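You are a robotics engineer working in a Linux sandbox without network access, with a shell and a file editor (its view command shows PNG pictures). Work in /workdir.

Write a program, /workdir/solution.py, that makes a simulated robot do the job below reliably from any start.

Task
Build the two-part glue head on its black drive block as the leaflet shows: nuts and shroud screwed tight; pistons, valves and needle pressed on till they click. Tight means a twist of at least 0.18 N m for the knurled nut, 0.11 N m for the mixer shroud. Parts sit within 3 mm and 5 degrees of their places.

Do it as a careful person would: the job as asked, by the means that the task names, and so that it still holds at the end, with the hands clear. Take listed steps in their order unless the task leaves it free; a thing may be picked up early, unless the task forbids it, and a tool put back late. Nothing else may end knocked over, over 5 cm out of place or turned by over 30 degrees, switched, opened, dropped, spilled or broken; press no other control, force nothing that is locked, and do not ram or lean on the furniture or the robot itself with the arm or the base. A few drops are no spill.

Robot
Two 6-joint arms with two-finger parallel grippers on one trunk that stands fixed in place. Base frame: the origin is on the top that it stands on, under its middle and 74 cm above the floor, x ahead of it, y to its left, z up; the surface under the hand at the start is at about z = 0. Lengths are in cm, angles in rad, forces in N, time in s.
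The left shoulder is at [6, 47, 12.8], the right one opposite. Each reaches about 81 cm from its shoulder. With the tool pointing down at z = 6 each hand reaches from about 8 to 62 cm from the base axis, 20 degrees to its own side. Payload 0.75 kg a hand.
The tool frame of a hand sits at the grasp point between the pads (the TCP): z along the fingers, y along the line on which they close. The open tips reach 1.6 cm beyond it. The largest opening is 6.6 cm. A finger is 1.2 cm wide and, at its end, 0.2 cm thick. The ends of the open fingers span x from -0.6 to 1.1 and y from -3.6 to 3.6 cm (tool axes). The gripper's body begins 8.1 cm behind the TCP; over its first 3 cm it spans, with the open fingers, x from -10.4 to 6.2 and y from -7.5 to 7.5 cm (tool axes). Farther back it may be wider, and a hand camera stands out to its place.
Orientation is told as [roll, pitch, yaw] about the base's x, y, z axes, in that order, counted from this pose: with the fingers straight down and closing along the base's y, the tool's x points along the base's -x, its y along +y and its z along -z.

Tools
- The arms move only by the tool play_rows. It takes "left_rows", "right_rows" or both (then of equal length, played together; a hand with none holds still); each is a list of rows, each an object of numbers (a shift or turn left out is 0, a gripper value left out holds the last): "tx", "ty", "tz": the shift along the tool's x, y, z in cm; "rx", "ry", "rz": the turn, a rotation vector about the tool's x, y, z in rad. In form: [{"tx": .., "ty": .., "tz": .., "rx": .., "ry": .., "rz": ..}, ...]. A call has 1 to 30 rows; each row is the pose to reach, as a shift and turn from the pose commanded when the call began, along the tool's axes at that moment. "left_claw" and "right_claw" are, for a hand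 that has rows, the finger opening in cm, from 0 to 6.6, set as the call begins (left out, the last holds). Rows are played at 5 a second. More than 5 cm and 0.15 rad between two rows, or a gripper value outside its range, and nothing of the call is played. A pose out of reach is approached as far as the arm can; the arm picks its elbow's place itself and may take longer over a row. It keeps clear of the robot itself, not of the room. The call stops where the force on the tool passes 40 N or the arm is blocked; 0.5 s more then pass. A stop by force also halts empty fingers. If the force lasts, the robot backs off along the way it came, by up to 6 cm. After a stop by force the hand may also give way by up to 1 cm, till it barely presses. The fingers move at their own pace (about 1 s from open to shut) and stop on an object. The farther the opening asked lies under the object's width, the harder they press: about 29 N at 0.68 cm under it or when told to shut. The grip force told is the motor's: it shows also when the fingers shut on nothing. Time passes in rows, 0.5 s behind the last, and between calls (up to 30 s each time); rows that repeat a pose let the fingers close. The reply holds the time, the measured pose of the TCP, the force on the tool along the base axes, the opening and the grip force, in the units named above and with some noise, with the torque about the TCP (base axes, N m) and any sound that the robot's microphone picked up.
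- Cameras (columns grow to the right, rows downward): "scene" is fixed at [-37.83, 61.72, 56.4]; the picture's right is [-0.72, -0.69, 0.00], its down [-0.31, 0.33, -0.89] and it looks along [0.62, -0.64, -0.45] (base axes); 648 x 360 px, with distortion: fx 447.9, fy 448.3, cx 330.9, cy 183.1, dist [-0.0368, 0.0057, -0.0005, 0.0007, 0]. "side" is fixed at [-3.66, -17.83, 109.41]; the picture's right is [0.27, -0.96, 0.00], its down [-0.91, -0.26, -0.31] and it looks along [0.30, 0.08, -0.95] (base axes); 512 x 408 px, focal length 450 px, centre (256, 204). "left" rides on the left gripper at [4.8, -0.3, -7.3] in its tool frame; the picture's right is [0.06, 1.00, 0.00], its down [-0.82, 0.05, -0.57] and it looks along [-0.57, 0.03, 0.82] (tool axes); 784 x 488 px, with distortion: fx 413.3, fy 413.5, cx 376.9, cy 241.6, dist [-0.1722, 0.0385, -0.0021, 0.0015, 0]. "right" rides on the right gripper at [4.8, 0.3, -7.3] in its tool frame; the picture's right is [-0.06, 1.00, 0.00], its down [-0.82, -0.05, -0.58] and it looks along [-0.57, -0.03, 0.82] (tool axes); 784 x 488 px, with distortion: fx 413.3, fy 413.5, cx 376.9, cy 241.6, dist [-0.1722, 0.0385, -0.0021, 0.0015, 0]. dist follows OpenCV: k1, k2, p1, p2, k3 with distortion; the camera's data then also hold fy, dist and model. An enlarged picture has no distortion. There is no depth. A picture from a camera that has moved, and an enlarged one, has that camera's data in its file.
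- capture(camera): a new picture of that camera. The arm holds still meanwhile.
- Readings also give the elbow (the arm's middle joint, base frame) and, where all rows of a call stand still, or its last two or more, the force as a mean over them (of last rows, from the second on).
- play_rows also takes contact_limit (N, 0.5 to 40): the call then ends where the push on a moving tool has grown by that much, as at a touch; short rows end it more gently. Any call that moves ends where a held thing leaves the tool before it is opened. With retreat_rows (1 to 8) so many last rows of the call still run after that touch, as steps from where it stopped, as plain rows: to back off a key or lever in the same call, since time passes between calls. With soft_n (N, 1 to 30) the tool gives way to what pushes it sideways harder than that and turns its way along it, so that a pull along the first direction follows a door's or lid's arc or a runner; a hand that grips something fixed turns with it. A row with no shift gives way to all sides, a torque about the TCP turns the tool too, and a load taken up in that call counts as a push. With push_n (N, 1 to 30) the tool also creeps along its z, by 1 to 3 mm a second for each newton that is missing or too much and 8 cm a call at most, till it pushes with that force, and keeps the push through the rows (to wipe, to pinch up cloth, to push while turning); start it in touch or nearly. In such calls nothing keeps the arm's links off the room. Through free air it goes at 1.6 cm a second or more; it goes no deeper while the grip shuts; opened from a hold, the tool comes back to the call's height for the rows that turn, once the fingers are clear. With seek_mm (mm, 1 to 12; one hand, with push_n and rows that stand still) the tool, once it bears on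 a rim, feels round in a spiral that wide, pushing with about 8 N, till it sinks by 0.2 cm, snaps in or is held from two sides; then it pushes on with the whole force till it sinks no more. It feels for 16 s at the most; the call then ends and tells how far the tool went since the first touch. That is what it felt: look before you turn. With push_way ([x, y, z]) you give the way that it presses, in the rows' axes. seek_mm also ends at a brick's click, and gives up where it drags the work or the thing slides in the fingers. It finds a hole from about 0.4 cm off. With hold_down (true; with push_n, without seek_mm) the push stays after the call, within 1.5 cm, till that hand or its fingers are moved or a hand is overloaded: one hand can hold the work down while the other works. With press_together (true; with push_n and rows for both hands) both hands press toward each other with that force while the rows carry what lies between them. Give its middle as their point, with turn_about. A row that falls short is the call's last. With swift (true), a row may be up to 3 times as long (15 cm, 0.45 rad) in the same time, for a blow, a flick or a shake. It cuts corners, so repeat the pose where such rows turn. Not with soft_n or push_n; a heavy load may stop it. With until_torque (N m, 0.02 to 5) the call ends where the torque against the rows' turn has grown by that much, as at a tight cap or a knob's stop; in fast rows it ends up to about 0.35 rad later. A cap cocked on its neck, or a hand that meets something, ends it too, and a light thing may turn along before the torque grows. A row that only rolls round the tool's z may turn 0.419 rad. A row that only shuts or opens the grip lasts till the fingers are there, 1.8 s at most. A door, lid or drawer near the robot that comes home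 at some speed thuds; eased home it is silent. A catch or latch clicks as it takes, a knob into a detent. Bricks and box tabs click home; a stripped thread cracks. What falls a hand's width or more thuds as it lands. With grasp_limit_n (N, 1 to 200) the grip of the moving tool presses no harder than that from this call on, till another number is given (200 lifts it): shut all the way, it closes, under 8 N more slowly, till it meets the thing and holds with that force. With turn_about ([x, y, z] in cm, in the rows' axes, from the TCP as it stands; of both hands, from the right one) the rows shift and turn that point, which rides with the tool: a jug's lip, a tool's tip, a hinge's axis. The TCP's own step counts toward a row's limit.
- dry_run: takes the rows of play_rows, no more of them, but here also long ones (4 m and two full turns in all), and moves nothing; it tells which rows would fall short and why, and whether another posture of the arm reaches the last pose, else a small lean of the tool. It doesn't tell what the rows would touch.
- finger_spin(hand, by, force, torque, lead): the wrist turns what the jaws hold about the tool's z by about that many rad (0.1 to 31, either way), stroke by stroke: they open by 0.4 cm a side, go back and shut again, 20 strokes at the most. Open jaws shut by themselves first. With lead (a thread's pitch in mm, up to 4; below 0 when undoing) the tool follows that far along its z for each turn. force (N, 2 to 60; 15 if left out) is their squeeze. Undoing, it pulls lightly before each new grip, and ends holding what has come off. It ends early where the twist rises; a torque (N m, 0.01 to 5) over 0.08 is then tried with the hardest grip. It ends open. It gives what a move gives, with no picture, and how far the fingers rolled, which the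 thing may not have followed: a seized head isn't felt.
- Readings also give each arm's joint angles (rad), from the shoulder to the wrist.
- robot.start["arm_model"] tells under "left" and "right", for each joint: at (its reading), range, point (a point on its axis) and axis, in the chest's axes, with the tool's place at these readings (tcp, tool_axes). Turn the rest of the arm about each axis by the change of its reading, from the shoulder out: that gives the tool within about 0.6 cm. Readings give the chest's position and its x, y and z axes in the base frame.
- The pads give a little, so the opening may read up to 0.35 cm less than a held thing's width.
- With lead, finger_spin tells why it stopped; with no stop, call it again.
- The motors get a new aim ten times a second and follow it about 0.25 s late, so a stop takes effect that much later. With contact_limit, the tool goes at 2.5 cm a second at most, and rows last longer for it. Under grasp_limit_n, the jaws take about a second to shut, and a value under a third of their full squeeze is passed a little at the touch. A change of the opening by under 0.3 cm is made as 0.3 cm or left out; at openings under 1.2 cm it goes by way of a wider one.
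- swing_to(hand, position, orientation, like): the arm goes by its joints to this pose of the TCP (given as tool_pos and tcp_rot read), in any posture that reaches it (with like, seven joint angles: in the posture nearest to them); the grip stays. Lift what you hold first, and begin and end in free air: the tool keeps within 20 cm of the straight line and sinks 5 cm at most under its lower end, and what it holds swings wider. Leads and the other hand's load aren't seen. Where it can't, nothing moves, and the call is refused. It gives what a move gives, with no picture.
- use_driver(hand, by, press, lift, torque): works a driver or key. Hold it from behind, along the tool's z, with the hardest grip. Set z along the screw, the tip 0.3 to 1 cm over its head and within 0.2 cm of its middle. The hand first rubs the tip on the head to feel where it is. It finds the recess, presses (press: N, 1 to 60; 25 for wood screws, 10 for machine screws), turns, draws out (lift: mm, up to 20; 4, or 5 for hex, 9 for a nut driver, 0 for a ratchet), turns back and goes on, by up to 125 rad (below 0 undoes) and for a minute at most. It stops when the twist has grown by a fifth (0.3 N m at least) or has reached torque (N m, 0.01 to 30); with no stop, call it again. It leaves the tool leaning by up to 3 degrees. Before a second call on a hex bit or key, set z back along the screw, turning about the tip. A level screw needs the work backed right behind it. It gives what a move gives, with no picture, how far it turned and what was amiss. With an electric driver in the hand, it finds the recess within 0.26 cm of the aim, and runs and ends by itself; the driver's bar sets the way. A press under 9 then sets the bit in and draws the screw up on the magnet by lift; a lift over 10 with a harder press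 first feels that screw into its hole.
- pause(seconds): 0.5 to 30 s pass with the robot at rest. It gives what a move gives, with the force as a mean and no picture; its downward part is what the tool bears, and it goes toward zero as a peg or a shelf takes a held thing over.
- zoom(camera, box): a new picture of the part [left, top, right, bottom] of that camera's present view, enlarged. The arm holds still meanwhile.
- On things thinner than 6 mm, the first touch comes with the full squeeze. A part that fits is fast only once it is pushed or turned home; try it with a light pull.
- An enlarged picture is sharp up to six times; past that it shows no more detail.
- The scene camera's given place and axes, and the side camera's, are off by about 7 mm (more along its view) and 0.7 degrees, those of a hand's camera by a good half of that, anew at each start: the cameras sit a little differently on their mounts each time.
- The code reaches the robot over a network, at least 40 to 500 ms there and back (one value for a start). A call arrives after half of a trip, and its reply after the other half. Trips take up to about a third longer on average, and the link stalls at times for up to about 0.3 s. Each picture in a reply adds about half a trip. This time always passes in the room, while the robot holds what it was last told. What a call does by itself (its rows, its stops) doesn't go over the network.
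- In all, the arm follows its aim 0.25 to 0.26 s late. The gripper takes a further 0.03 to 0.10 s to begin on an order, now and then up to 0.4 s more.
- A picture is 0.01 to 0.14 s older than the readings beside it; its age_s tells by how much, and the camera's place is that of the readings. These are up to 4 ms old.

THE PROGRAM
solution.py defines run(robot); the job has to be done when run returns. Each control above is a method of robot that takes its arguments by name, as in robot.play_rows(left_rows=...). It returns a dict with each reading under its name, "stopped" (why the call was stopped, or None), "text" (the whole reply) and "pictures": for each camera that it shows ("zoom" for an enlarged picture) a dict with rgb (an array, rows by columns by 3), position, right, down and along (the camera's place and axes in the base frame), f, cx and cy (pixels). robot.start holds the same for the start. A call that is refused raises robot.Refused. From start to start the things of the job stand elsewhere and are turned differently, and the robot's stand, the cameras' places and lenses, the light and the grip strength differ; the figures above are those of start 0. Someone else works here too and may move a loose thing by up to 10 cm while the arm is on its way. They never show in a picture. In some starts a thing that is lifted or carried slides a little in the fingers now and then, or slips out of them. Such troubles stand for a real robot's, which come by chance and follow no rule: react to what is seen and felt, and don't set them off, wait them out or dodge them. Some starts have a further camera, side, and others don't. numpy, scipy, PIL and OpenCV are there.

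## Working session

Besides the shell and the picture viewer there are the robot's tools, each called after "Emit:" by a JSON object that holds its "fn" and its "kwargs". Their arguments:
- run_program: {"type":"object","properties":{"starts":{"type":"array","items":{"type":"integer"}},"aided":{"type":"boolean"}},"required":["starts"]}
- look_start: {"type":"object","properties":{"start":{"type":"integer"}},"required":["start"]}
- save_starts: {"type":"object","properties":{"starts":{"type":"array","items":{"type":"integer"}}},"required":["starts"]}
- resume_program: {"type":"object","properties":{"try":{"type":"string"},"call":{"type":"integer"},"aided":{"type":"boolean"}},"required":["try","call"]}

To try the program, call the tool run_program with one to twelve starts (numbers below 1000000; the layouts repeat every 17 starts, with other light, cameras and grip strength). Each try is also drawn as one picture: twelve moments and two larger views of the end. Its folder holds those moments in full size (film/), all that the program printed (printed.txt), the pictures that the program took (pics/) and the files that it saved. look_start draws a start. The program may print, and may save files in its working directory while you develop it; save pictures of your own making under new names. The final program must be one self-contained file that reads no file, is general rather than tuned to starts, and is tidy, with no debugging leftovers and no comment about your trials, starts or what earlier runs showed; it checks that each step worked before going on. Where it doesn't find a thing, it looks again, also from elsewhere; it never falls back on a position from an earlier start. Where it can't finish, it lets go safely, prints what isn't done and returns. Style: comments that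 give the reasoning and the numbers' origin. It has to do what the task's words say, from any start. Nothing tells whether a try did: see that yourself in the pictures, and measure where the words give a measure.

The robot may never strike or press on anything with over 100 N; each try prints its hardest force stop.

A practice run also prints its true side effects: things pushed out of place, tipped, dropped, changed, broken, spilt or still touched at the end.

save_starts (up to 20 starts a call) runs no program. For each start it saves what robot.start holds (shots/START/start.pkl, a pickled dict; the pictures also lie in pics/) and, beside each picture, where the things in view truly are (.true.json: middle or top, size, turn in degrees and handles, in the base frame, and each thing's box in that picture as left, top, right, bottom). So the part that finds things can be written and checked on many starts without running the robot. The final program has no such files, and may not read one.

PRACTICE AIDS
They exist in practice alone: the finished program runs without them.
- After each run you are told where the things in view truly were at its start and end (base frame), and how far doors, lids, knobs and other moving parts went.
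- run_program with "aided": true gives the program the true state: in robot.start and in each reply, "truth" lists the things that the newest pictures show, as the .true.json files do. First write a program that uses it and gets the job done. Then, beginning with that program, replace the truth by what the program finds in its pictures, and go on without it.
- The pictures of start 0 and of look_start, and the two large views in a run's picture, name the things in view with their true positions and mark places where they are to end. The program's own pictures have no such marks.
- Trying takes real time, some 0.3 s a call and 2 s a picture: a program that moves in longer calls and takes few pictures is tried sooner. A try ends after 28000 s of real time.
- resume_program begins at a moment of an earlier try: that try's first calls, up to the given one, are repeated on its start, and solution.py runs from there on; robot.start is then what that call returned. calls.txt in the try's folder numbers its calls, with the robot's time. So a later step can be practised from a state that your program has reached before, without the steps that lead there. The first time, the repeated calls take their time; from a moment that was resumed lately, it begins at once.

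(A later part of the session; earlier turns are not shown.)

```bash
cd /workdir && cat src/40_grasps.py src/50_view.py
```

```text
# ---------------------------------------------------------------- choosing grasps
# The fingers close across a part's axis, and the hand may lean against that axis by any angle.  A
# lying part is taken with a slanted hand, which is slanted the other way once the part is upright.

LEANS = np.radians([0, 12, 24, 35, 45, 55, 68, 90, 112, 125, 140, 180,
                    -12, -24, -35, -45, -55, -68, -90, -112, -125, -140])
SPARE = .7   # the least by which the fingers open wider than the part


class Grasp:
    """A way to hold a part: the tool's pose in the part's frame, and what speaks against it."""

    def __init__(self, frame, hold, pinch, width, cost, makeshift=False):
        R = frame @ TOOL_DOWN
        self.pose = pose(Z * hold - R @ pinch, R)
        self.width, self.cost, self.makeshift = width, cost, makeshift


def proper_grasps(kind):
    """The grasps in which a part can be built in."""
    if kind is MANIFOLD:   # by its sides, or from anywhere by its round boss
        holds = ([(heading, kind.hold, kind.width, 0) for heading in (np.pi / 2, -np.pi / 2)]
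                 + [(heading, 3.5, 2.56, 1.5) for heading in np.arange(0, 6.28, np.pi / 6)])
    else:
        holds = [(0, kind.hold, kind.width, 0)]
    # The part's axis passes through the middle of the pads, or nearer their tips if it lies low.
    # With a positive lean the camera is above the hand at the seat, and sees more.
    return [Grasp(about(2, heading) @ about(1, lean), hold, [across, 0, along], width,
                  cost + more + abs(np.sin(lean)) + .4 * (lean < 0))
            for heading, hold, width, cost in holds for across, along, more in ((.2, .9, 0), (.3, 1.2, .5))
            for lean in LEANS if kind is not MANIFOLD or abs(lean) < 1]


def makeshift_grasps(arms, room, kind, where):
    """Grasps that only take a lying part out of a tight corner: off its middle, askew or by its ends.

    They are found by drawing many at random, and again near the best of those.
    """
    random = np.random.default_rng(0)
    first, last = (.4, .9) if kind is NEEDLE else (.5, kind.height - .4)
    by_ends = kind is not NEEDLE and kind.height + SPARE < OPEN

    def grasp(draw):
        hold, skew, lean, across, along, side, way = draw
        hold, skew, width = first + hold * (last - first), skew - .5, max(kind.width, kind.foot)
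        if by_ends and way > .7:
            hold, skew, width = kind.height / 2, skew / 2 + np.pi / 2, kind.height
        frame = about(0, skew) @ about(1, (.6 + 1.95 * lean) * (1 if side > .5 else -1))
        askew = min(abs(skew), abs(skew - np.pi / 2))
        return Grasp(frame, hold, [.65 * across - .05, 0, 1 + .35 * along], width + 1.6 * askew, 1 + 2 * askew, True)

    draws = random.random((400, 7))
    for spread in .15, .08, .04, 0:
        grasps = [grasp(draw) for draw in draws]
        costs = Station(arms, room, grasps, kind, where, least=-3).costs.min(0) + [g.cost for g in grasps]
        best = np.argsort(costs)[:15]
        draws = np.r_[draws[best], np.clip(np.repeat(draws[best], 12, 0) + random.normal(0, spread, (180, 7)), 0, 1)]
    return [grasps[i] for i in best]


def rolls_of(kind, where, step):
    """The poses of a part that look the same, as far as a grasp can make use of them, and their costs."""
    if kind is MANIFOLD:
        angles = costs = np.zeros(1)
    elif is_lying(where):   # the fingers have to close nearly level
        slopes = np.tile([0, .15, -.15, .3, -.3], 2)
        angles, costs = np.arctan2(where[2, 1], where[2, 0]) + np.repeat([0, np.pi], 5) + slopes, 3 * np.abs(slopes)
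    else:
        angles = np.arange(0, 6.28, step)
        costs = 0 * angles
    return where @ pose(rotation=about(2, angles)), costs


def reach_costs(arm, room, tools, openings, rise, least):
    """What speaks against coming straight down to each tool pose from `rise` above; inf if it can't be done."""
    costs = np.full(len(tools), np.inf)
    good = np.flatnonzero(tools[:, 2, 2] < -.3)
    q = arm.solve(np.array([shifted(tools[good], Z * up) for up in np.linspace(0, rise, 3)]))
    joints = joint_room(q).min(0)
    fine = (joints > 0) & (np.nan_to_num(np.abs(np.diff(q, axis=0))).max((0, 2), initial=0) < .6)
    if fine.any():
        good, q, joints = good[fine], q[:, fine], joints[fine]
        clear = np.min([room.clearance(arm, level, openings[good]) for level in q], axis=0)
        # Near the stretched arm and the straight wrist, small steps of the tool are large ones of the joints.
        awkward = (np.maximum(1 - joints / .06, 0) + np.maximum(1 - q[0, :, 2], 0) * 2
                   + np.maximum(.6 - q[0, :, 4], 0) * 2 + np.abs(q[0, :, 3]) * .15 + np.abs(q[0, :, 5]) * .05)
        tight = .5 / (np.maximum(clear, 0) + .15) - 40 * np.minimum(clear, 0)
        costs[good] = np.where(clear > least, awkward + tight, np.inf)
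    return costs


class Station:
    """A pose at which a part is taken or left.  For each arm and grasp: its cost, and how the part is rolled.

    A clearance just under nothing only eats into the margins, and is let pass as a last resort.
    """

    def __init__(self, arms, room, grasps, kind, where, rise=0., step=.2, least=-.15):
        self.pose = where
        # High enough for the fingertips to clear the part's highest point.
        self.rise = max(rise, 2.2 + max(where[2, 2] * (end - kind.hold) for end in (0, kind.height))
                        + kind.width / 2 * is_lying(where))
        rolls, slopes = rolls_of(kind, where, step)
        usable = [i for i, grasp in enumerate(grasps) if is_lying(where) or not grasp.makeshift]
        tools = np.concatenate([rolls @ grasps[i].pose for i in usable])
        openings = np.repeat([grasps[i].width + SPARE for i in usable], len(rolls))
        costs = np.full((len(arms), len(grasps), len(rolls)), np.inf)
        costs[:, usable] = np.reshape([reach_costs(arm, room, tools, openings, self.rise, least) for arm in arms],
                                      (len(arms), -1, len(rolls))) + slopes
        self.costs, self.rolled = costs.min(2), rolls[costs.argmin(2)]


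def stopovers(room, kind, lying):
    """Free places on the table at which a part can change hands or be taken anew."""
    grid = np.array([[x, y, .6] for x in np.arange(13, 40., 1.5) for y in np.arange(-39, 39.1, 1.5)])
    size = 7.6 if kind is MANIFOLD else max(kind.height * lying, kind.width) / 2
    spare = room.distance(grid, 14.) - size
    best = {np.argmax(np.minimum(spare, 6) - .2 * np.linalg.norm(grid[:, :2] - wish, axis=1))
            for wish in ([24, 15], [24, -15], [31, 0], [24, 30], [24, -30])}
    return [resting(kind, grid[i, :2], heading, lying) for i in best if spare[i] > 1.5
            for heading in (np.arange(0, 6.28, np.pi / 3) if lying or kind is MANIFOLD else [0])]


class Carry:
    """The first leg of the cheapest way that takes a part from where it is to its seat.

    Setting it down on the way costs as much as a quite awkward grasp, and more if it is laid down, as
    it may roll.  If the seat isn't ready yet, `later` is the room as it will be by then, and the part
    only goes to a stopover.
    """

    def __init__(self, arms, room, kind, where, seat, rise, later=None):
        grasps = proper_grasps(kind)
        start = Station(arms, room, grasps, kind, where)
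        if is_lying(where) and kind is not MANIFOLD and start.costs.min() > 4:
            grasps += makeshift_grasps(arms, room, kind, where)
            start = Station(arms, room, grasps, kind, where)
        stations, tolls = [start, Station(arms, later or room, grasps, kind, seat, rise)], [0, 0]
        for lying, toll in (None, 0), (False, 4.), (True, 6.):
            if lying is not None and not (lying and kind is MANIFOLD):
                more = [Station(arms, later or room, grasps, kind, place, step=.4)
                        for place in stopovers(later or room, kind, lying)]
                stations, tolls = stations + more, tolls + [toll] * len(more)
            costs = np.array([station.costs for station in stations])
            legs = (costs[:, None] + costs + [grasp.cost for grasp in grasps]).reshape(len(costs), len(costs), -1)
            lengths = legs.min(2) + np.array(tolls)
            lengths[:, 0] = np.inf
            totals = lengths[0] + dijkstra(lengths.T, indices=1)
            if later:
                totals[1] = np.inf
            to = totals.argmin()
            if totals[to] < 7 + toll or np.isinf(start.costs).all():
                break
        arm, grasp = np.unravel_index(legs[0, to].argmin(), start.costs.shape)
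        self.cost, self.arm, self.grasp, self.to_seat = totals[to], arms[arm], grasps[grasp], to == 1
        self.start, self.goal = start.rolled[arm, grasp], stations[to].rolled[arm, grasp]
        self.lift, self.rise, self.start_cost = start.rise, stations[to].rise, start.costs.min()
        self.c = start.costs[arm, grasp], stations[to].costs[arm, grasp]  # DEV
# ---------------------------------------------------------------- pictures

# What one shut finger and its carriage cover, as seen from the camera; triangulated, in the tool's frame.
FINGER_OUTLINE = np.array([[.8, 0, 1.7], [2.1, 2.2, -3.6], [2.3, 8, -3.6], [-3.4, 8, -6.5], [-3.4, .8, -6.5],
                           [-.3, 0, 1.75], [.8, 0, 1.7]])


class View:
    """A picture of a hand's camera, with the posture in which it was taken."""

    def __init__(self, arm, picture):
        self.arm, self.opening = arm, arm.opening
        axes = Rotation.from_matrix(np.column_stack([picture[name] for name in ('right', 'down', 'along')]))
        self.q = arm.chain.solve(pose(picture['position'], axes.as_matrix()) @ inverse(arm.told_mount))
        self.rgb = cv2.GaussianBlur(np.ascontiguousarray(picture['rgb'], np.uint8), (0, 0), .7)
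        self.focal = np.array([picture['f'], picture.get('fy') or picture['f']], np.float32)
        self.centre = np.array([picture['cx'], picture['cy']], np.float32)
        self.lens = [float(k) for k in picture.get('dist', [0] * 4)][:4]
        self.colours = None
        self.place()

    def place(self):
        """Works out where the camera was and what the fingers cover, by the arm's present calibration."""
        self.tool = self.arm.tool(self.q)
        self.pose = self.tool @ self.arm.mount
        self.free = np.ones(self.rgb.shape[:2], np.uint8)
        outline = np.linspace(FINGER_OUTLINE[:-1], FINGER_OUTLINE[1:], 8, axis=1).reshape(-1, 3) + Y * self.opening / 2
        for sign in 1, -1:
            cv2.fillPoly(self.free, [self.pixels(carry(self.tool, outline * [1, sign, 1])).astype(np.int32)], 0)
        self.free = cv2.erode(self.free, np.ones((11, 11), np.uint8))

    def pixels(self, points):
        """Where points of the base frame show.  Those behind the camera land far outside the picture."""
        x, y, z = np.moveaxis(carry(inverse(self.pose).astype(points.dtype), points), -1, 0)
        z = np.maximum(z, .3 * np.hypot(x, y) + 1e-3)
        x, y = x / z, y / z
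        k1, k2, p1, p2 = self.lens
        rr = x * x + y * y
        grow = 1 + rr * (k1 + k2 * rr) + 2 * (p1 * y + p2 * x)
        return np.stack([x * grow + p2 * rr, y * grow + p1 * rr], -1) * self.focal + self.centre

    def shows(self, points):
        """Which points are in the picture and not behind a finger.  Between the pads nothing is."""
        pixels = self.pixels(points)
        between = np.abs(carry(inverse(self.tool), points)[..., 1]) < self.opening / 2 + .25
        inside = (np.abs(pixels - np.divide(self.rgb.shape[1::-1], 2)) < np.divide(self.rgb.shape[1::-1], 2) - 4).all(-1)
        return inside & (between | (pick(self.free, pixels, 0) > 0))

    def edge_peaks(self, pixels, normals, reach):
        """The strongest edges that cross each normal: their distances along it, and strengths from 0 to 1."""
        steps = np.arange(-reach - 2, reach + 3)
        lines = pixels[:, None] + steps[:, None] * normals[:, None]
        profile = sum(cv2.remap(self.rgb, (lines + aside * normals[:, None, ::-1] * [1, -1]).astype(np.float32), None,
                                cv2.INTER_LINEAR, borderMode=cv2.BORDER_REPLICATE) / 3 for aside in (-1.5, 0, 1.5))
        slope = np.linalg.norm(profile[:, 2:] - profile[:, :-2], axis=2)
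        before, at, after = slope[:, :-2], slope[:, 1:-1], slope[:, 2:]
        offsets = steps[2:-2] + np.clip((before - after) / np.minimum(2 * (before - 2 * at + after), -1e-6), -.5, .5)
        contrast = (at > before) * (at >= after) * at / (profile[:, 2:-2].mean(2) + 40)
        best = np.argsort(-contrast, axis=1)[:, :7]
        contrast = np.take_along_axis(contrast, best, 1)
        return np.take_along_axis(offsets, best, 1), contrast ** 2 / (contrast ** 2 + .18 ** 2)

    def unexplained(self, known):
        """The colour of each pixel, or UNKNOWN where a finger or a known thing accounts for it."""
        if self.colours is None:
            self.colours = colours_of(self.rgb)
        colours = np.where(self.free > 0, self.colours, UNKNOWN).astype(np.uint8)
        for thing in known:
            covered = np.zeros_like(colours)
            for centre, half, r in thing.kind.prisms:
                rim = circle(centre, r + .15)[0] if r else rectangle(centre, X * (half[0] + .3), Y * (half[1] + .3))[0]
                points = carry(thing.pose, np.linspace(rim - Z * half[2], rim + Z * half[2], 2 + int(half[2] / 2)))
                points = points[(points - self.pose[:3, 3]) @ self.pose[:3, 2] > 1]
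                if len(points):
                    cv2.fillConvexPoly(covered, cv2.convexHull(self.pixels(points).astype(np.int32)), 1)
            own = np.zeros(UNKNOWN + 1, bool)
            own[[PALE, DARK] + [colour for _, *colours in thing.kind.paint for colour in [*colours[0], *colours[1]]]] = True
            colours[(covered > 0) & own[colours]] = UNKNOWN
        return colours


def pick(image, pixels, outside):
    """The values of an image at pixels."""
    column, row = np.moveaxis((pixels + 1.5).astype(np.int32), -1, 0)
    framed = cv2.copyMakeBorder(image, 1, 1, 1, 1, cv2.BORDER_CONSTANT, value=outside)
    return framed[np.clip(row, 0, len(framed) - 1), np.clip(column, 0, framed.shape[1] - 1)]


# Logarithms of red over green and of blue over green, less the mat's own, which takes out the colour cast.
HUES = {MAT: (0, 0), PALE: (.52, .06), BLUE: (.1, .45), RED: (1.15, .05), ORANGE: (1.05, -.4),
        YELLOW: (.62, -.5), GREEN: (-.3, -.27)}


def colours_of(rgb):
    """Names the colour of each pixel.  Greys are pale or dark by comparison with the mat."""
    light = np.log(rgb + np.float32(10))
    r, g, b = (some := light[::5, ::5].reshape(-1, 3)).T
    usual = np.log([[60., 100, 93]] * 100)   # counts only if hardly any mat is in view
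    light -= np.median(np.r_[some[(g - r > .2) & (np.abs(g - b - .08) < .25)], usual], axis=0)
    red, blue = light[..., 0] - light[..., 1], light[..., 2] - light[..., 1]
    colours = np.array(list(HUES), np.uint8)[np.argmin([(red - u) ** 2 + 3 * (blue - v) ** 2 for u, v in HUES.values()], 0)]
    colours[(colours == PALE) & (light.mean(2) < .27)] = DARK
    return colours


def viewpoints(arm, room, target, distances, slant=.6):
    """Postures in which the camera sees the target just beyond the fingertips, from many sides."""
    side, tilt, spin, far = np.random.default_rng(0).random((4, 600))
    R = about(2, 6.28 * side) @ about(1, slant * np.sqrt(tilt)) @ about(2, 6.28 * spin) @ about(0, np.pi)
    eyes = target - R[:, :, 2] * np.interp(far, [0, 1], distances)[:, None]
    postures = arm.solve(pose(eyes, R @ about(0, -.1)) @ inverse(arm.mount))
    postures = postures[(joint_room(postures) > .05) & (np.abs(postures[:, [3, 5]]) < [1.3, 1.7]).all(1)]
    return postures[room.clearance(arm, postures, OPEN) > 2.5]
```

```bash
cd /workdir && cat src/55_fit.py src/56_find.py src/58_calibrate.py; cat dev/sv.py dev/caltest.py dev/findtest.py dev/cal2.py dev/build.py
```

```text
# ---------------------------------------------------------------- measuring a thing

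class Fit:
    """Lays a thing's edges onto those in the pictures.

    The thing may shift along, and turn about, the axes of `frame`; `play` is how far it is expected to,
    for each of the six.  Gives the pose, the share of its edges that were found (quality), how much
    of them was in view (amount), and how well the six are then known (information).
    """

    def __init__(self, thing, views, frame, play, others=(), starts=16):
        self.thing, self.frame, self.play = thing, frame, np.array(play, float)
        self.pose, self.quality, self.amount, self.information = thing.pose, 0., 0., np.zeros((6, 6))
        self.others = [other for other in others if other is not thing]
        u = np.random.default_rng(0).normal(size=(starts, 6)) * (np.arange(starts) > 0)[:, None]
        at = np.zeros(6)
        # Edges draw the model from ever less far.  The first round is run from many places at once.
        for reach, shares in (2.8, (.45, .35, .25, .18, .12, .08, .05, 0)), (.4, (.1, .05, 0, 0)), (0, (0, 0, 0)):
            seen = [found for view in views for found in self.sample(view, at, reach)]
            if not seen:
                return
            J, weight, offsets, strength = (np.concatenate(column) for column in zip(*seen))
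            for share in shares:
                blur = np.hypot(share * np.linalg.norm(J, axis=1), 1.)
                apart = offsets - ((u - at) @ J.T)[..., None]
                pull = strength * np.exp(-.5 * (apart / blur[:, None]) ** 2)
                total = pull.sum(2)
                trust = weight / (total + .15) / blur ** 2
                information = np.einsum('si,ij,ik->sjk', trust * total, J, J, optimize=True)
                u = u + np.linalg.solve(information + np.eye(6), ((trust * (pull * apart).sum(2)) @ J - u)[..., None])[..., 0]
            found = np.minimum(total, 1) @ weight
            best = np.argmax(found - .25 * (u ** 2).sum(1))
            at, u = u[best], u[[best]]
        self.pose, self.amount, self.quality = self.moved(at), weight.sum(), found[0] / weight.sum()
        self.motion, self.information = at * self.play, information[0] / np.outer(self.play, self.play)

    def moved(self, u):
        step = u * self.play
        return self.frame @ pose(step[..., :3], turn(step[..., 3:])) @ inverse(self.frame) @ self.thing.pose

    def sample(self, view, u, reach):
        """For the edge samples that a view shows: how they move with u, their weights, and the edges near."""
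        T, eye, kind = self.moved(u), view.pose[:3, 3], self.thing.kind
        points, steps, weight = kind.edges(carry(inverse(T), eye))
        seen = np.flatnonzero(view.shows(carry(T, points)))
        for other in [Thing(kind, T)] + self.others:
            sight = unit(carry(T, Z * kind.height / 2) - eye)
            if len(seen) and np.linalg.norm(np.cross(other.middle - eye, sight)) < kind.radius + other.kind.radius:
                to_other = inverse(other.pose)
                seen = seen[~other.kind.hides(carry(to_other, eye), carry(to_other @ T, points[seen]))]
        if len(seen) < 5:
            return []
        points, steps, weight = points[seen], steps[seen], weight[seen]
        pixels = view.pixels(carry(T, points))
        along = (view.pixels(carry(T, points + steps * .1)) - pixels) * 10
        normals = unit(along[:, ::-1] * [1, -1])
        J = ((view.pixels(carry(self.moved(u + .01 * np.eye(6)), points)) - pixels) * normals).sum(2).T * 100
        # Samples less than 8 pixels apart tell much the same.
        weight = weight * np.minimum(np.linalg.norm(along, axis=1) / 8, 1)
        return [(J, weight, *view.edge_peaks(pixels, normals, int(min(reach * np.linalg.norm(J, axis=1).max(), 45)) + 4))]
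# ---------------------------------------------------------------- finding a thing

@functools.lru_cache(maxsize=None)
def template(kind, attitude):
    """Points by turns just under a resting thing's top and on the table round it, and what each colour counts there.

    Gives the thing's pose too; its hold lies over the origin.
    """
    rest = resting(kind, [0, 0], 0, attitude)
    rest = shifted(rest, carry(rest, Z * kind.hold) * [-1, -1, 0])
    solid, rims = Room([Thing(kind, rest, 0)]), carry(rest, kind.rims[:, 0])
    random = np.random.default_rng(0)
    inside = random.uniform(rims.min(0), rims.max(0), (20000, 3))
    inside = inside[(solid.distance(inside) < -.12) & (solid.distance(inside + .45 * Z) > -.12)]
    ground = random.uniform(rims.min(0) - 2, rims.max(0) + 2, (3000, 3)) * [1, 1, 0]
    off = solid.distance(ground[:, None] + np.outer(np.linspace(0, rims[:, 2].max(), 25), Z)).min(1)
    ground = ground[np.abs(off - .4 - .03 * kind.radius) < .15]
    points = np.stack([some[scattered(some, 32, some.mean(0)[None])] for some in (inside, ground)], 1).reshape(-1, 3)
    counts = np.zeros((len(points), UNKNOWN + 1), np.float32)
    for row, height in zip(counts[::2], carry(inverse(rest), points[::2])[:, 2]):
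        _, own, allowed = next(coat for coat in kind.paint if height <= coat[0])
        row[:UNKNOWN], row[list(allowed)], row[own] = -1, .3, 1
    counts[1::2, MAT] = 1
    counts[1::2, [colour for _, own, _ in kind.paint for colour in own]] = -1
    return rest, points.astype(np.float32), counts


def colour_scores(kind, attitude, places, views, colours, count):
    """How well the colours in the views fit the template's first points at each of these level poses."""
    _, points, counts = template(kind, attitude)
    points = carry(places, points[:count])
    total, known = np.zeros((2, len(places)))
    for view, image in zip(views, colours):
        near = (np.abs(view.pixels(points[:, 0]) - view.centre) < view.centre + 15 * kind.radius).all(1)
        seen = pick(image, view.pixels(points[near]), UNKNOWN)
        total[near] += counts[np.arange(count), seen].sum(1)
        known[near] += (seen != UNKNOWN).sum(1)
    return total / (known + count)


def floor_under(places, known):
    """The height of the table, or of the flat top of a known thing, at these places."""
    heights = np.zeros(len(places))
    for thing in known:
        if thing.pose[2, 2] > .99:
            local = np.abs(carry(inverse(thing.pose), places * [1, 1, 0]))
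            for hx, hy, _, top, _ in thing.kind.boxes:
                heights = np.maximum(heights, (local[:, 0] < hx) * (local[:, 1] < hy) * (top + thing.pose[2, 3]))
    return heights


def guesses(kind, attitude, views, colours, known, count):
    """The resting poses that fit the colours best, no two alike."""
    rest, points, _ = template(kind, attitude)
    step, hold = max(.3, .06 * kind.radius), carry(rest, Z * kind.hold)
    cells = np.mgrid[-3:52:step, -52:52:step, :1].reshape(3, -1).T
    cells[:, 2] = floor_under(cells, known)
    # Only where the hold shows about its own colour in most views is it worth trying the whole template.
    own = next(coat for coat in kind.paint if kind.hold <= coat[0])[1]
    votes = np.zeros(len(cells))
    for view, image in zip(views, colours):
        size = int(max(kind.width, .5) * .6 * view.focal[0] / view.pose[2, 3]) | 1
        vote = np.where(cv2.dilate(np.isin(image, own).astype(np.uint8), np.ones((size, size))), 2, image == UNKNOWN)
        votes += pick(vote.astype(np.uint8), view.pixels((cells + hold).astype(np.float32)), 1) - 1.
    cells = cells[np.argsort(-votes)[:min((votes > 0).sum(), 1500)]]
    cells = cells[Room(known).distance(cells + hold) > 0]
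    turns = min(int(5 * np.hypot(*points[:, :2].T).max() / step), 72) if attitude == LYING or kind.boxes else 1
    if not len(cells):
        return []
    places = pose(cells[:, None], about(2, np.arange(turns) * 2 * np.pi / turns)).reshape(-1, 4, 4).astype(np.float32)
    for tried, kept in (8, 6000), (24, 1000), (64, 1000):   # more and more points on fewer and fewer places
        scores = np.concatenate([colour_scores(kind, attitude, part, views, colours, tried)
                                 for part in np.array_split(places, 1 + len(places) * tried // 100000)])
        best = np.argsort(-scores)[:kept]
        places = places[best]
    places, found = places[scores[best] > .6 * scores.max()].astype(float), []
    while len(places) and len(found) < count:
        found.append(places[0] @ rest)
        apart = np.linalg.norm(carry(places, points[:12]) - carry(places[0], points[:12]), axis=2).max(1)
        places = places[apart > .6 + .2 * kind.radius]
    return found


def lettering(thing, views):
    """From 1 if the views show the blue A and the red B where the pose has them, to -1 if swapped."""
    votes = [0]
    for view in views:
        for points, normal, sign in thing.kind.labels:
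            points = carry(thing.pose, points)
            if unit(view.pose[:3, 3] - points[0]) @ thing.pose[:3, :3] @ normal > .25:
                seen = pick(view.unexplained([]), view.pixels(points), UNKNOWN)
                votes += list(sign * ((seen == BLUE) * 1. - (seen == RED))[seen != UNKNOWN])
    return np.mean(votes)


def settle(thing, views, known, doubt=.3):
    """Fits a thing that rests on something, and is known to about `doubt` cm."""
    kind = thing.kind
    heading = min(1.5 * doubt / kind.radius, .3)
    if is_lying(thing.pose) and kind is not LEAFLET:   # it may lie with one end on something
        frame = pose(thing.middle, about(2, np.arctan2(thing.pose[1, 2], thing.pose[0, 2])))
        return Fit(thing, views, frame, [doubt, doubt, .12, 1e-3, .05, heading], known)
    return Fit(thing, views, pose(thing.middle), [doubt, doubt, .04, .002, .002, heading if kind.boxes else 1e-3], known)


def likeness(thing, views, colours):
    """How well the colours on a resting thing and round it fit the views: the worse of the two, up to 1."""
    attitude = LYING if is_lying(thing.pose) else STANDING if thing.pose[2, 2] > 0 else UPSIDE_DOWN
    rest, points, counts = template(thing.kind, attitude)
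    axis = 2 if attitude == LYING else 0
    R = about(2, np.arctan2(*thing.pose[1::-1, axis]) - np.arctan2(*rest[1::-1, axis]))
    points = thing.middle + (points - Thing(thing.kind, rest).middle) @ R.T
    to_thing, total, known = inverse(thing.pose), np.zeros(2), np.zeros(2)
    for view, image in zip(views, colours):
        seen = pick(image, view.pixels(points), UNKNOWN)
        seen[1::2][thing.kind.hides(carry(to_thing, view.pose[:3, 3]), carry(to_thing, points[1::2]))] = UNKNOWN
        total += counts[np.arange(len(points)), seen].reshape(-1, 2).sum(0)
        known += (seen != UNKNOWN).reshape(-1, 2).sum(0)
    return (total / (known + [6, 2])).min()


def find(kind, views, known, attitudes=(STANDING, LYING)):
    """Fits of the places at which a thing of this kind may be, each with a score, the best first."""
    colours, fits = [view.unexplained(known) for view in views], []
    for attitude in attitudes:
        for where in guesses(kind, attitude, views, colours, known, 4):
            fit = settle(Thing(kind, where), views, known, .15 + .04 * kind.radius)
            found = Thing(kind, fit.pose)
            fit.colour = likeness(found, views, colours)
            fit.score = .5 * fit.colour + fit.quality + .5 * lettering(found, views)
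            fits.append(fit)
    return sorted(fits, key=lambda fit: -fit.score)
# ---------------------------------------------------------------- calibration
# The hands lie degrees from where they are read, mostly because each joint's reading is off by a fixed
# amount.  Things that stand still, seen from many sides, tell these errors and how the cameras sit.

# The usual size of each of a chain's errors, then of the shift and the turn of the camera on its mount.
USUAL_ERRORS = np.repeat([.03, .15, .2, .004, .25, .005], [6, 2, 3, 3, 3, 3])


def calibrate(sightings):
    """Sets the arms' errors and the things' places, from pairs of a view and a fit in its camera's frame."""
    views, fits = zip(*sightings)
    arms, things = list({view.arm: 0 for view in views}), list({fit.thing: 0 for fit in fits})
    owner, shown = np.array([[arms.index(view.arm), things.index(fit.thing)] for view, fit in sightings]).T
    q, places = np.array([view.q for view in views]), np.array([thing.pose for thing in things])
    seen = inverse(np.array([fit.pose for fit in fits])) @ np.array([fit.frame for fit in fits])
    # A fit is half as good as its edges claim; the arm repeats its model to 0.3 mm and 1.5 mrad.
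    scatter = 4 * np.linalg.inv([fit.information + 1e-3 * np.eye(6) for fit in fits])
    roots = np.linalg.cholesky(np.linalg.inv(scatter + np.diag(np.repeat([.03, .0015], 3) ** 2)))
    usual = np.r_[np.tile(USUAL_ERRORS, len(arms)), np.tile([3, 3, .1], len(things))]

    def misfits(x):
        own, moves = np.split(x * usual, [len(USUAL_ERRORS) * len(arms)])
        cameras, moves = np.empty_like(seen), moves.reshape(-1, 3)
        for i, (arm, errors) in enumerate(zip(arms, np.split(own, len(arms)))):
            arm.true, arm.mount = Chain(arm.side, errors[:14]), arm.told_mount @ pose(errors[14:17], turn(errors[17:]))
            cameras[owner == i] = arm.tool(q[owner == i]) @ arm.mount
        now = pose(places[:, :3, 3] + moves * [1, 1, 0], about(2, moves[:, 2]) @ places[:, :3, :3])
        for thing, where in zip(things, now):
            thing.pose = where
        left = inverse(cameras) @ now[shown] @ seen
        return np.einsum('ij,ijk->ik', np.c_[left[:, :3, 3], turn_of(left)], roots)

    x, trust = np.zeros(len(usual)), np.ones((len(fits), 1))
    for _ in range(5):   # Gauss-Newton; a view whose fit went astray counts less each time
        misfit = (trust * misfits(x)).ravel()
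        J = np.array([(trust * misfits(x + step)).ravel() - misfit for step in 1e-4 * np.eye(len(x))]) * 1e4
        x -= np.linalg.solve(J @ J.T + np.eye(len(x)), J @ misfit + x)
        sizes = np.linalg.norm(misfits(x), axis=1)
        trust = 1 / np.hypot(1, (sizes[:, None] / max(2.5, 1.5 * np.median(sizes))) ** 2)
    return sizes
"""offline access to the survey pictures"""
import sys,glob,pickle,json,time; sys.path[:0]=['/workdir','/workdir/dev']; sys.dont_write_bytecode=True
from solution import *
from PIL import Image
from mont import mont
np.set_printoptions(precision=2,suppress=True,linewidth=200)
KINDS={k.name:k for k in(LARGE_PISTON,SMALL_PISTON,RESIN_BARREL,HARDENER_BARREL,MANIFOLD,NUT,VALVE,MIXER,SHROUD,NEEDLE,PEG_BOARD,LEAFLET)}
def mkarms(n):
    class R: start=pickle.load(open(f'/workdir/shots/{n%17}/start.pkl','rb'))
    return {h:Arm(R,h) for h in('left','right')}
def loadview(arm,f,opening=6.6):
    p=json.load(open(f[:-4]+'.json')); p['rgb']=np.array(Image.open(f).convert('RGB')); arm.opening=opening; v=View(arm,p); v.name=f; v.raw=p['rgb']; return v
def survey(n,run='023'):
    d=f'/workdir/runs/{run}_start{n}'; S=pickle.load(open(d+'/shots.pkl','rb')); A=mkarms(n); fs=[f for f in sorted(glob.glob(d+'/pics/*.png')) if '/000' not in f]; V=[]; T={}
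    for (h,tag,p,truth,q),f in zip(S,fs):
        v=loadview(A[h],f); v.tag=tag; V.append(v)
        for o in truth or []: T[(o['name'],tuple(round(x) for x in o['centre']))]=o
    return A,V,list(T.values())
def draw(v,things,im=None,k=1,col=(255,255,0),others=()):
    if im is None: im=cv2.resize(getattr(v,'raw',v.rgb),None,fx=k,fy=k,interpolation=cv2.INTER_CUBIC)
    eye=v.pose[:3,3]
    for t in things:
        P=carry(t.pose,t.kind.edges(carry(inverse(t.pose),eye))[0]); ok=v.shows(P)
        for o in list(things)+list(others): ok&=~o.kind.hides(carry(inverse(o.pose),eye),carry(inverse(o.pose),P))
        for x in v.pixels(P[ok]): cv2.circle(im,tuple(np.round((x*k+(k-1)/2)*8).astype(int)),8,col,-1,cv2.LINE_AA,3)
    return im
PAL=np.array([[0,90,90],[255,255,255],[40,40,40],[0,60,255],[220,0,0],[255,140,0],[255,255,0],[0,255,0],[130,100,130]],np.uint8)
def calibrated(n):
    A,V,T=survey(n); c,B=pickle.load(open(f'/workdir/dev/cal/{n}.pkl','rb'))
    for h,a in A.items(): a.true,a.mount=c[h]
    for v in V: v.place()
    return A,V,T,Thing(BLOCK,B)
def align(block):
    b=block.pose[:2,3]; N=np.array([min((14.5,19.5,24.5),key=lambda x:abs(x-b[0])),min((-8,-3,2,7),key=lambda y:abs(y-b[1])),0]); return block.pose@pose(-N)
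def true_things(T,block=None):
    out=[]
    for o in T:
        if o['name'] in KINDS:
            k=KINDS[o['name']]; c=np.array(o['centre']); yaw=np.radians(o['yaw']); ly=o['tilt']>30 or k is LEAFLET
            P=resting(k,c[:2],yaw+np.pi if ly and k is not LEAFLET else yaw+np.pi/2,int(ly))
            if k not in(PEG_BOARD,LEAFLET): P[2,3]+=c[2]-carry(P,Z*k.height/2)[2] if c[2]-carry(P,Z*k.height/2)[2]>.2 else 0
            out.append(Thing(k,P if block is None else align(block)@P))
    return out
from sv import *
def sight(block,v,play): return Fit(block,[v],v.pose,play)
def cal(n,show=False):
    A,V,T=survey(n); S=[]; block=None; log=''
    for h,a in A.items():
        v=[v for v in V if v.arm is a and v.tag=='first'][0]; v.place()
        G=guesses(BLOCK,STANDING,[v],[v.unexplained([])],[],6); G=[g for g in G if g[0,0]>0]
        F=[Fit(Thing(BLOCK,g),[v],pose(carry(g,Z*2),v.pose[:3,:3]),[.4,.4,1.5,.05,.05,.05],starts=32) for g in G]
        f=max(F,key=lambda f:f.quality*f.amount**.5); b=Thing(BLOCK,f.pose); f=Fit(b,[v],v.pose,[.2,.2,.5,.005,.005,.01]); log+=' %s first q%.2f a%.0f |'%(h[0],f.quality,f.amount)
        block=block or Thing(BLOCK,pose(b.pose[:3,3]*[1,1,0],about(2,turn_of(b.pose)[2]))); f.thing=block; S.append((v,f)); calibrate(S)
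        for v in [v for v in V if v.arm is a and v.tag=='cal']:
            v.place(); k=1/(1+.5*(sum(w.arm is a for w,_ in S)-1))
            f=Fit(block,[v],v.pose,np.array([.6,.6,.6,.025,.025,.025])*k,starts=48); log+=' %.2f'%f.quality
            if f.quality>.45: S.append((v,f)); calibrate(S)
    for r in range(2):
        S=[]
        for v in V:
            v.place(); f=Fit(block,[v],v.pose,[.15,.15,.15,.005,.005,.005])
            if f.amount>25 and f.quality>.45: S.append((v,f))
        sz=calibrate(S)
    for v in V: v.place()
    return A,V,T,block,S,sz,log
if __name__=='__main__':
    out={}
    for n in map(int,sys.argv[1:]):
        t=time.time(); A,V,T,block,S,sz,log=cal(n); print(n,'%.1fs'%(time.time()-t),log,'\n  block',block.pose[:2,3],'%.2f'%np.degrees(turn_of(block.pose)[2]),'n',len(S),'q %.2f'%np.mean([f.quality for _,f in S]),'misfit',np.sort(sz)[[len(sz)//2,-2,-1]],flush=True)
        pickle.dump(({h:(a.true,a.mount) for h,a in A.items()},block.pose),open(f'/workdir/dev/cal/{n}.pkl','wb'))
from sv import *
FIXED=[Thing(POST,pose())]+[Thing(STAND,pose([6,y,0])) for y in(47,-47)]
ORDER=[LEAFLET,PEG_BOARD,MANIFOLD,RESIN_BARREL,HARDENER_BARREL,NUT,NUT,VALVE,VALVE,SHROUD,LARGE_PISTON,SMALL_PISTON,MIXER,NEEDLE]
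def findall(V,block,truth,verbose=True):
    known=FIXED+[block]; s=''; V=[v for v in V if v.tag!='cal']
    for k in ORDER:
        t0=time.time(); F=find(k,V,known,(LYING,) if k is LEAFLET else (STANDING,) if k is PEG_BOARD else (STANDING,LYING))
        if not F: s+=' %s NONE;'%k.name; continue
        f=F[0]; th=Thing(k,f.pose); known.append(th); tr=[t for t in truth if t.kind is k]
        other=[g for g in F if np.linalg.norm(g.pose[:3,3]-f.pose[:3,3])>1 and (k is not PEG_BOARD) and not(k in(NUT,VALVE) and min(np.linalg.norm(Thing(k,g.pose).middle-t.middle) for t in tr)<1 and np.linalg.norm(Thing(k,g.pose).middle-th.middle)>2)]
        if tr:
            t=min(tr,key=lambda t:np.linalg.norm(t.middle-th.middle)); e=np.linalg.norm(th.middle-t.middle); a=np.degrees(angle_between(t.pose[:3,2],th.pose[:3,2]) if not k is MANIFOLD else angle_between(t.pose[:3,0],th.pose[:3,0]))
        else: e=a=-1
        s+=' %s %s%.1f/%.0f c%.1f q%.1f m%.1f;'%(k.name.replace('mixer ','')[:4],'!!' if e>1.5 or a>15 else '',e,a,f.colour,f.quality,f.score-other[0].score if other else 9)
    return known,s
if __name__=='__main__':
    for n in map(int,sys.argv[1:]):
        A,V,T,block=calibrated(n); t=time.time(); known,s=findall(V,block,true_things(T,block)); print(n,'%.0fs'%(time.time()-t),s,flush=True)
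        pickle.dump([(t.kind.name,t.pose) for t in known[4:]],open(f'/workdir/dev/cal/f{n}.pkl','wb'))
from sv import *
import solution,inspect
src=inspect.getsource(calibrate).replace("np.tile([3, 3, .1], len(things))]","np.tile([3, 3, .1], len(things)),[1,.02,.02]]").replace("moves.reshape(-1, 3)","moves.reshape(-1, 3); tb=moves[-1]; moves=moves[:-1]").replace("inverse(cameras) @ now","inverse(cameras) @ pose(Z*tb[0],turn([tb[1],tb[2],0])) @ now").replace("return sizes","return sizes,(x*usual)[-3:],np.sqrt(np.diag(np.linalg.inv(J@J.T+np.eye(len(x)))))[-3:]*usual[-3:]").replace('def calibrate','def cal3'); exec(src)
def errs(th,truth):
    P=np.array([t.pose[:2,3] for t in th]); Q=np.array(truth); a=P-P.mean(0); b=Q-Q.mean(0); an=np.arctan2(np.cross(b,a).sum(),(a*b).sum()); return a-b@about(2,an)[:2,:2].T,np.degrees(an)
for n in map(int,sys.argv[1:]):
    A,V,T,block=calibrated(n); th=[t for t in true_things(T) if t.pose[2,2]>.99 and t.pose[2,3]<.1]; truth=[t.pose[:2,3].copy() for t in th]
    for t in th: t.pose=settle(t,V,[block],.5).pose; t.pose=pose(t.pose[:3,3]*[1,1,0],about(2,turn_of(t.pose)[2]))
    e0=errs(th,truth)[0]; t0=time.time(); old={h:(a.offsets,a.mount) for h,a in A.items()}
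    for r in range(3):
        S=[]
        for v in V:
            v.place()
            for t in [block]+th:
                if not v.shows(t.middle[None])[0]: continue
                k=2 if r==0 else 1
                f=Fit(t,[v],v.pose,np.array([.15,.15,.2,.004,.004,.004])*k,th+[block],starts=8)
                if f.amount>6 and f.quality>.5: S.append((v,f))
        sz=calibrate(S)
    pickle.dump(({h:(a.offsets,a.mount) for h,a in A.items()},block.pose),open(f'/workdir/dev/cal/b{n}.pkl','wb'))
    e,an=errs(th,truth); dz=[np.abs((v.arm.chain.tool(v.q+old[v.arm.side][0])-v.tool)[2,3]) for v in V]; print(n,len(S),'yaw %.2f %.2f'%(np.degrees(turn_of(block.pose)[2]),an),'err0',np.abs(e0).max(0),'err',np.abs(e).max(0),'dz %.2f'%max(dz),'misfit %.2f'%np.median(sz),end=' ')
    sz,tb,sd=cal3(S); print('table',tb*[1,57,57],'sd',sd*[1,57,57],'%.2f'%np.median(sz),flush=True)
import sys,glob
s='\n\n'.join(open(f).read().rstrip('\n')+'\n' for f in sorted(glob.glob('/workdir/src/*.py')))
for f in sys.argv[1:]: s+='\n\n'+open(f).read()
open('/workdir/solution.py','w').write(s); compile(s,'solution.py','exec'); print(len(s.splitlines()),'lines')
```

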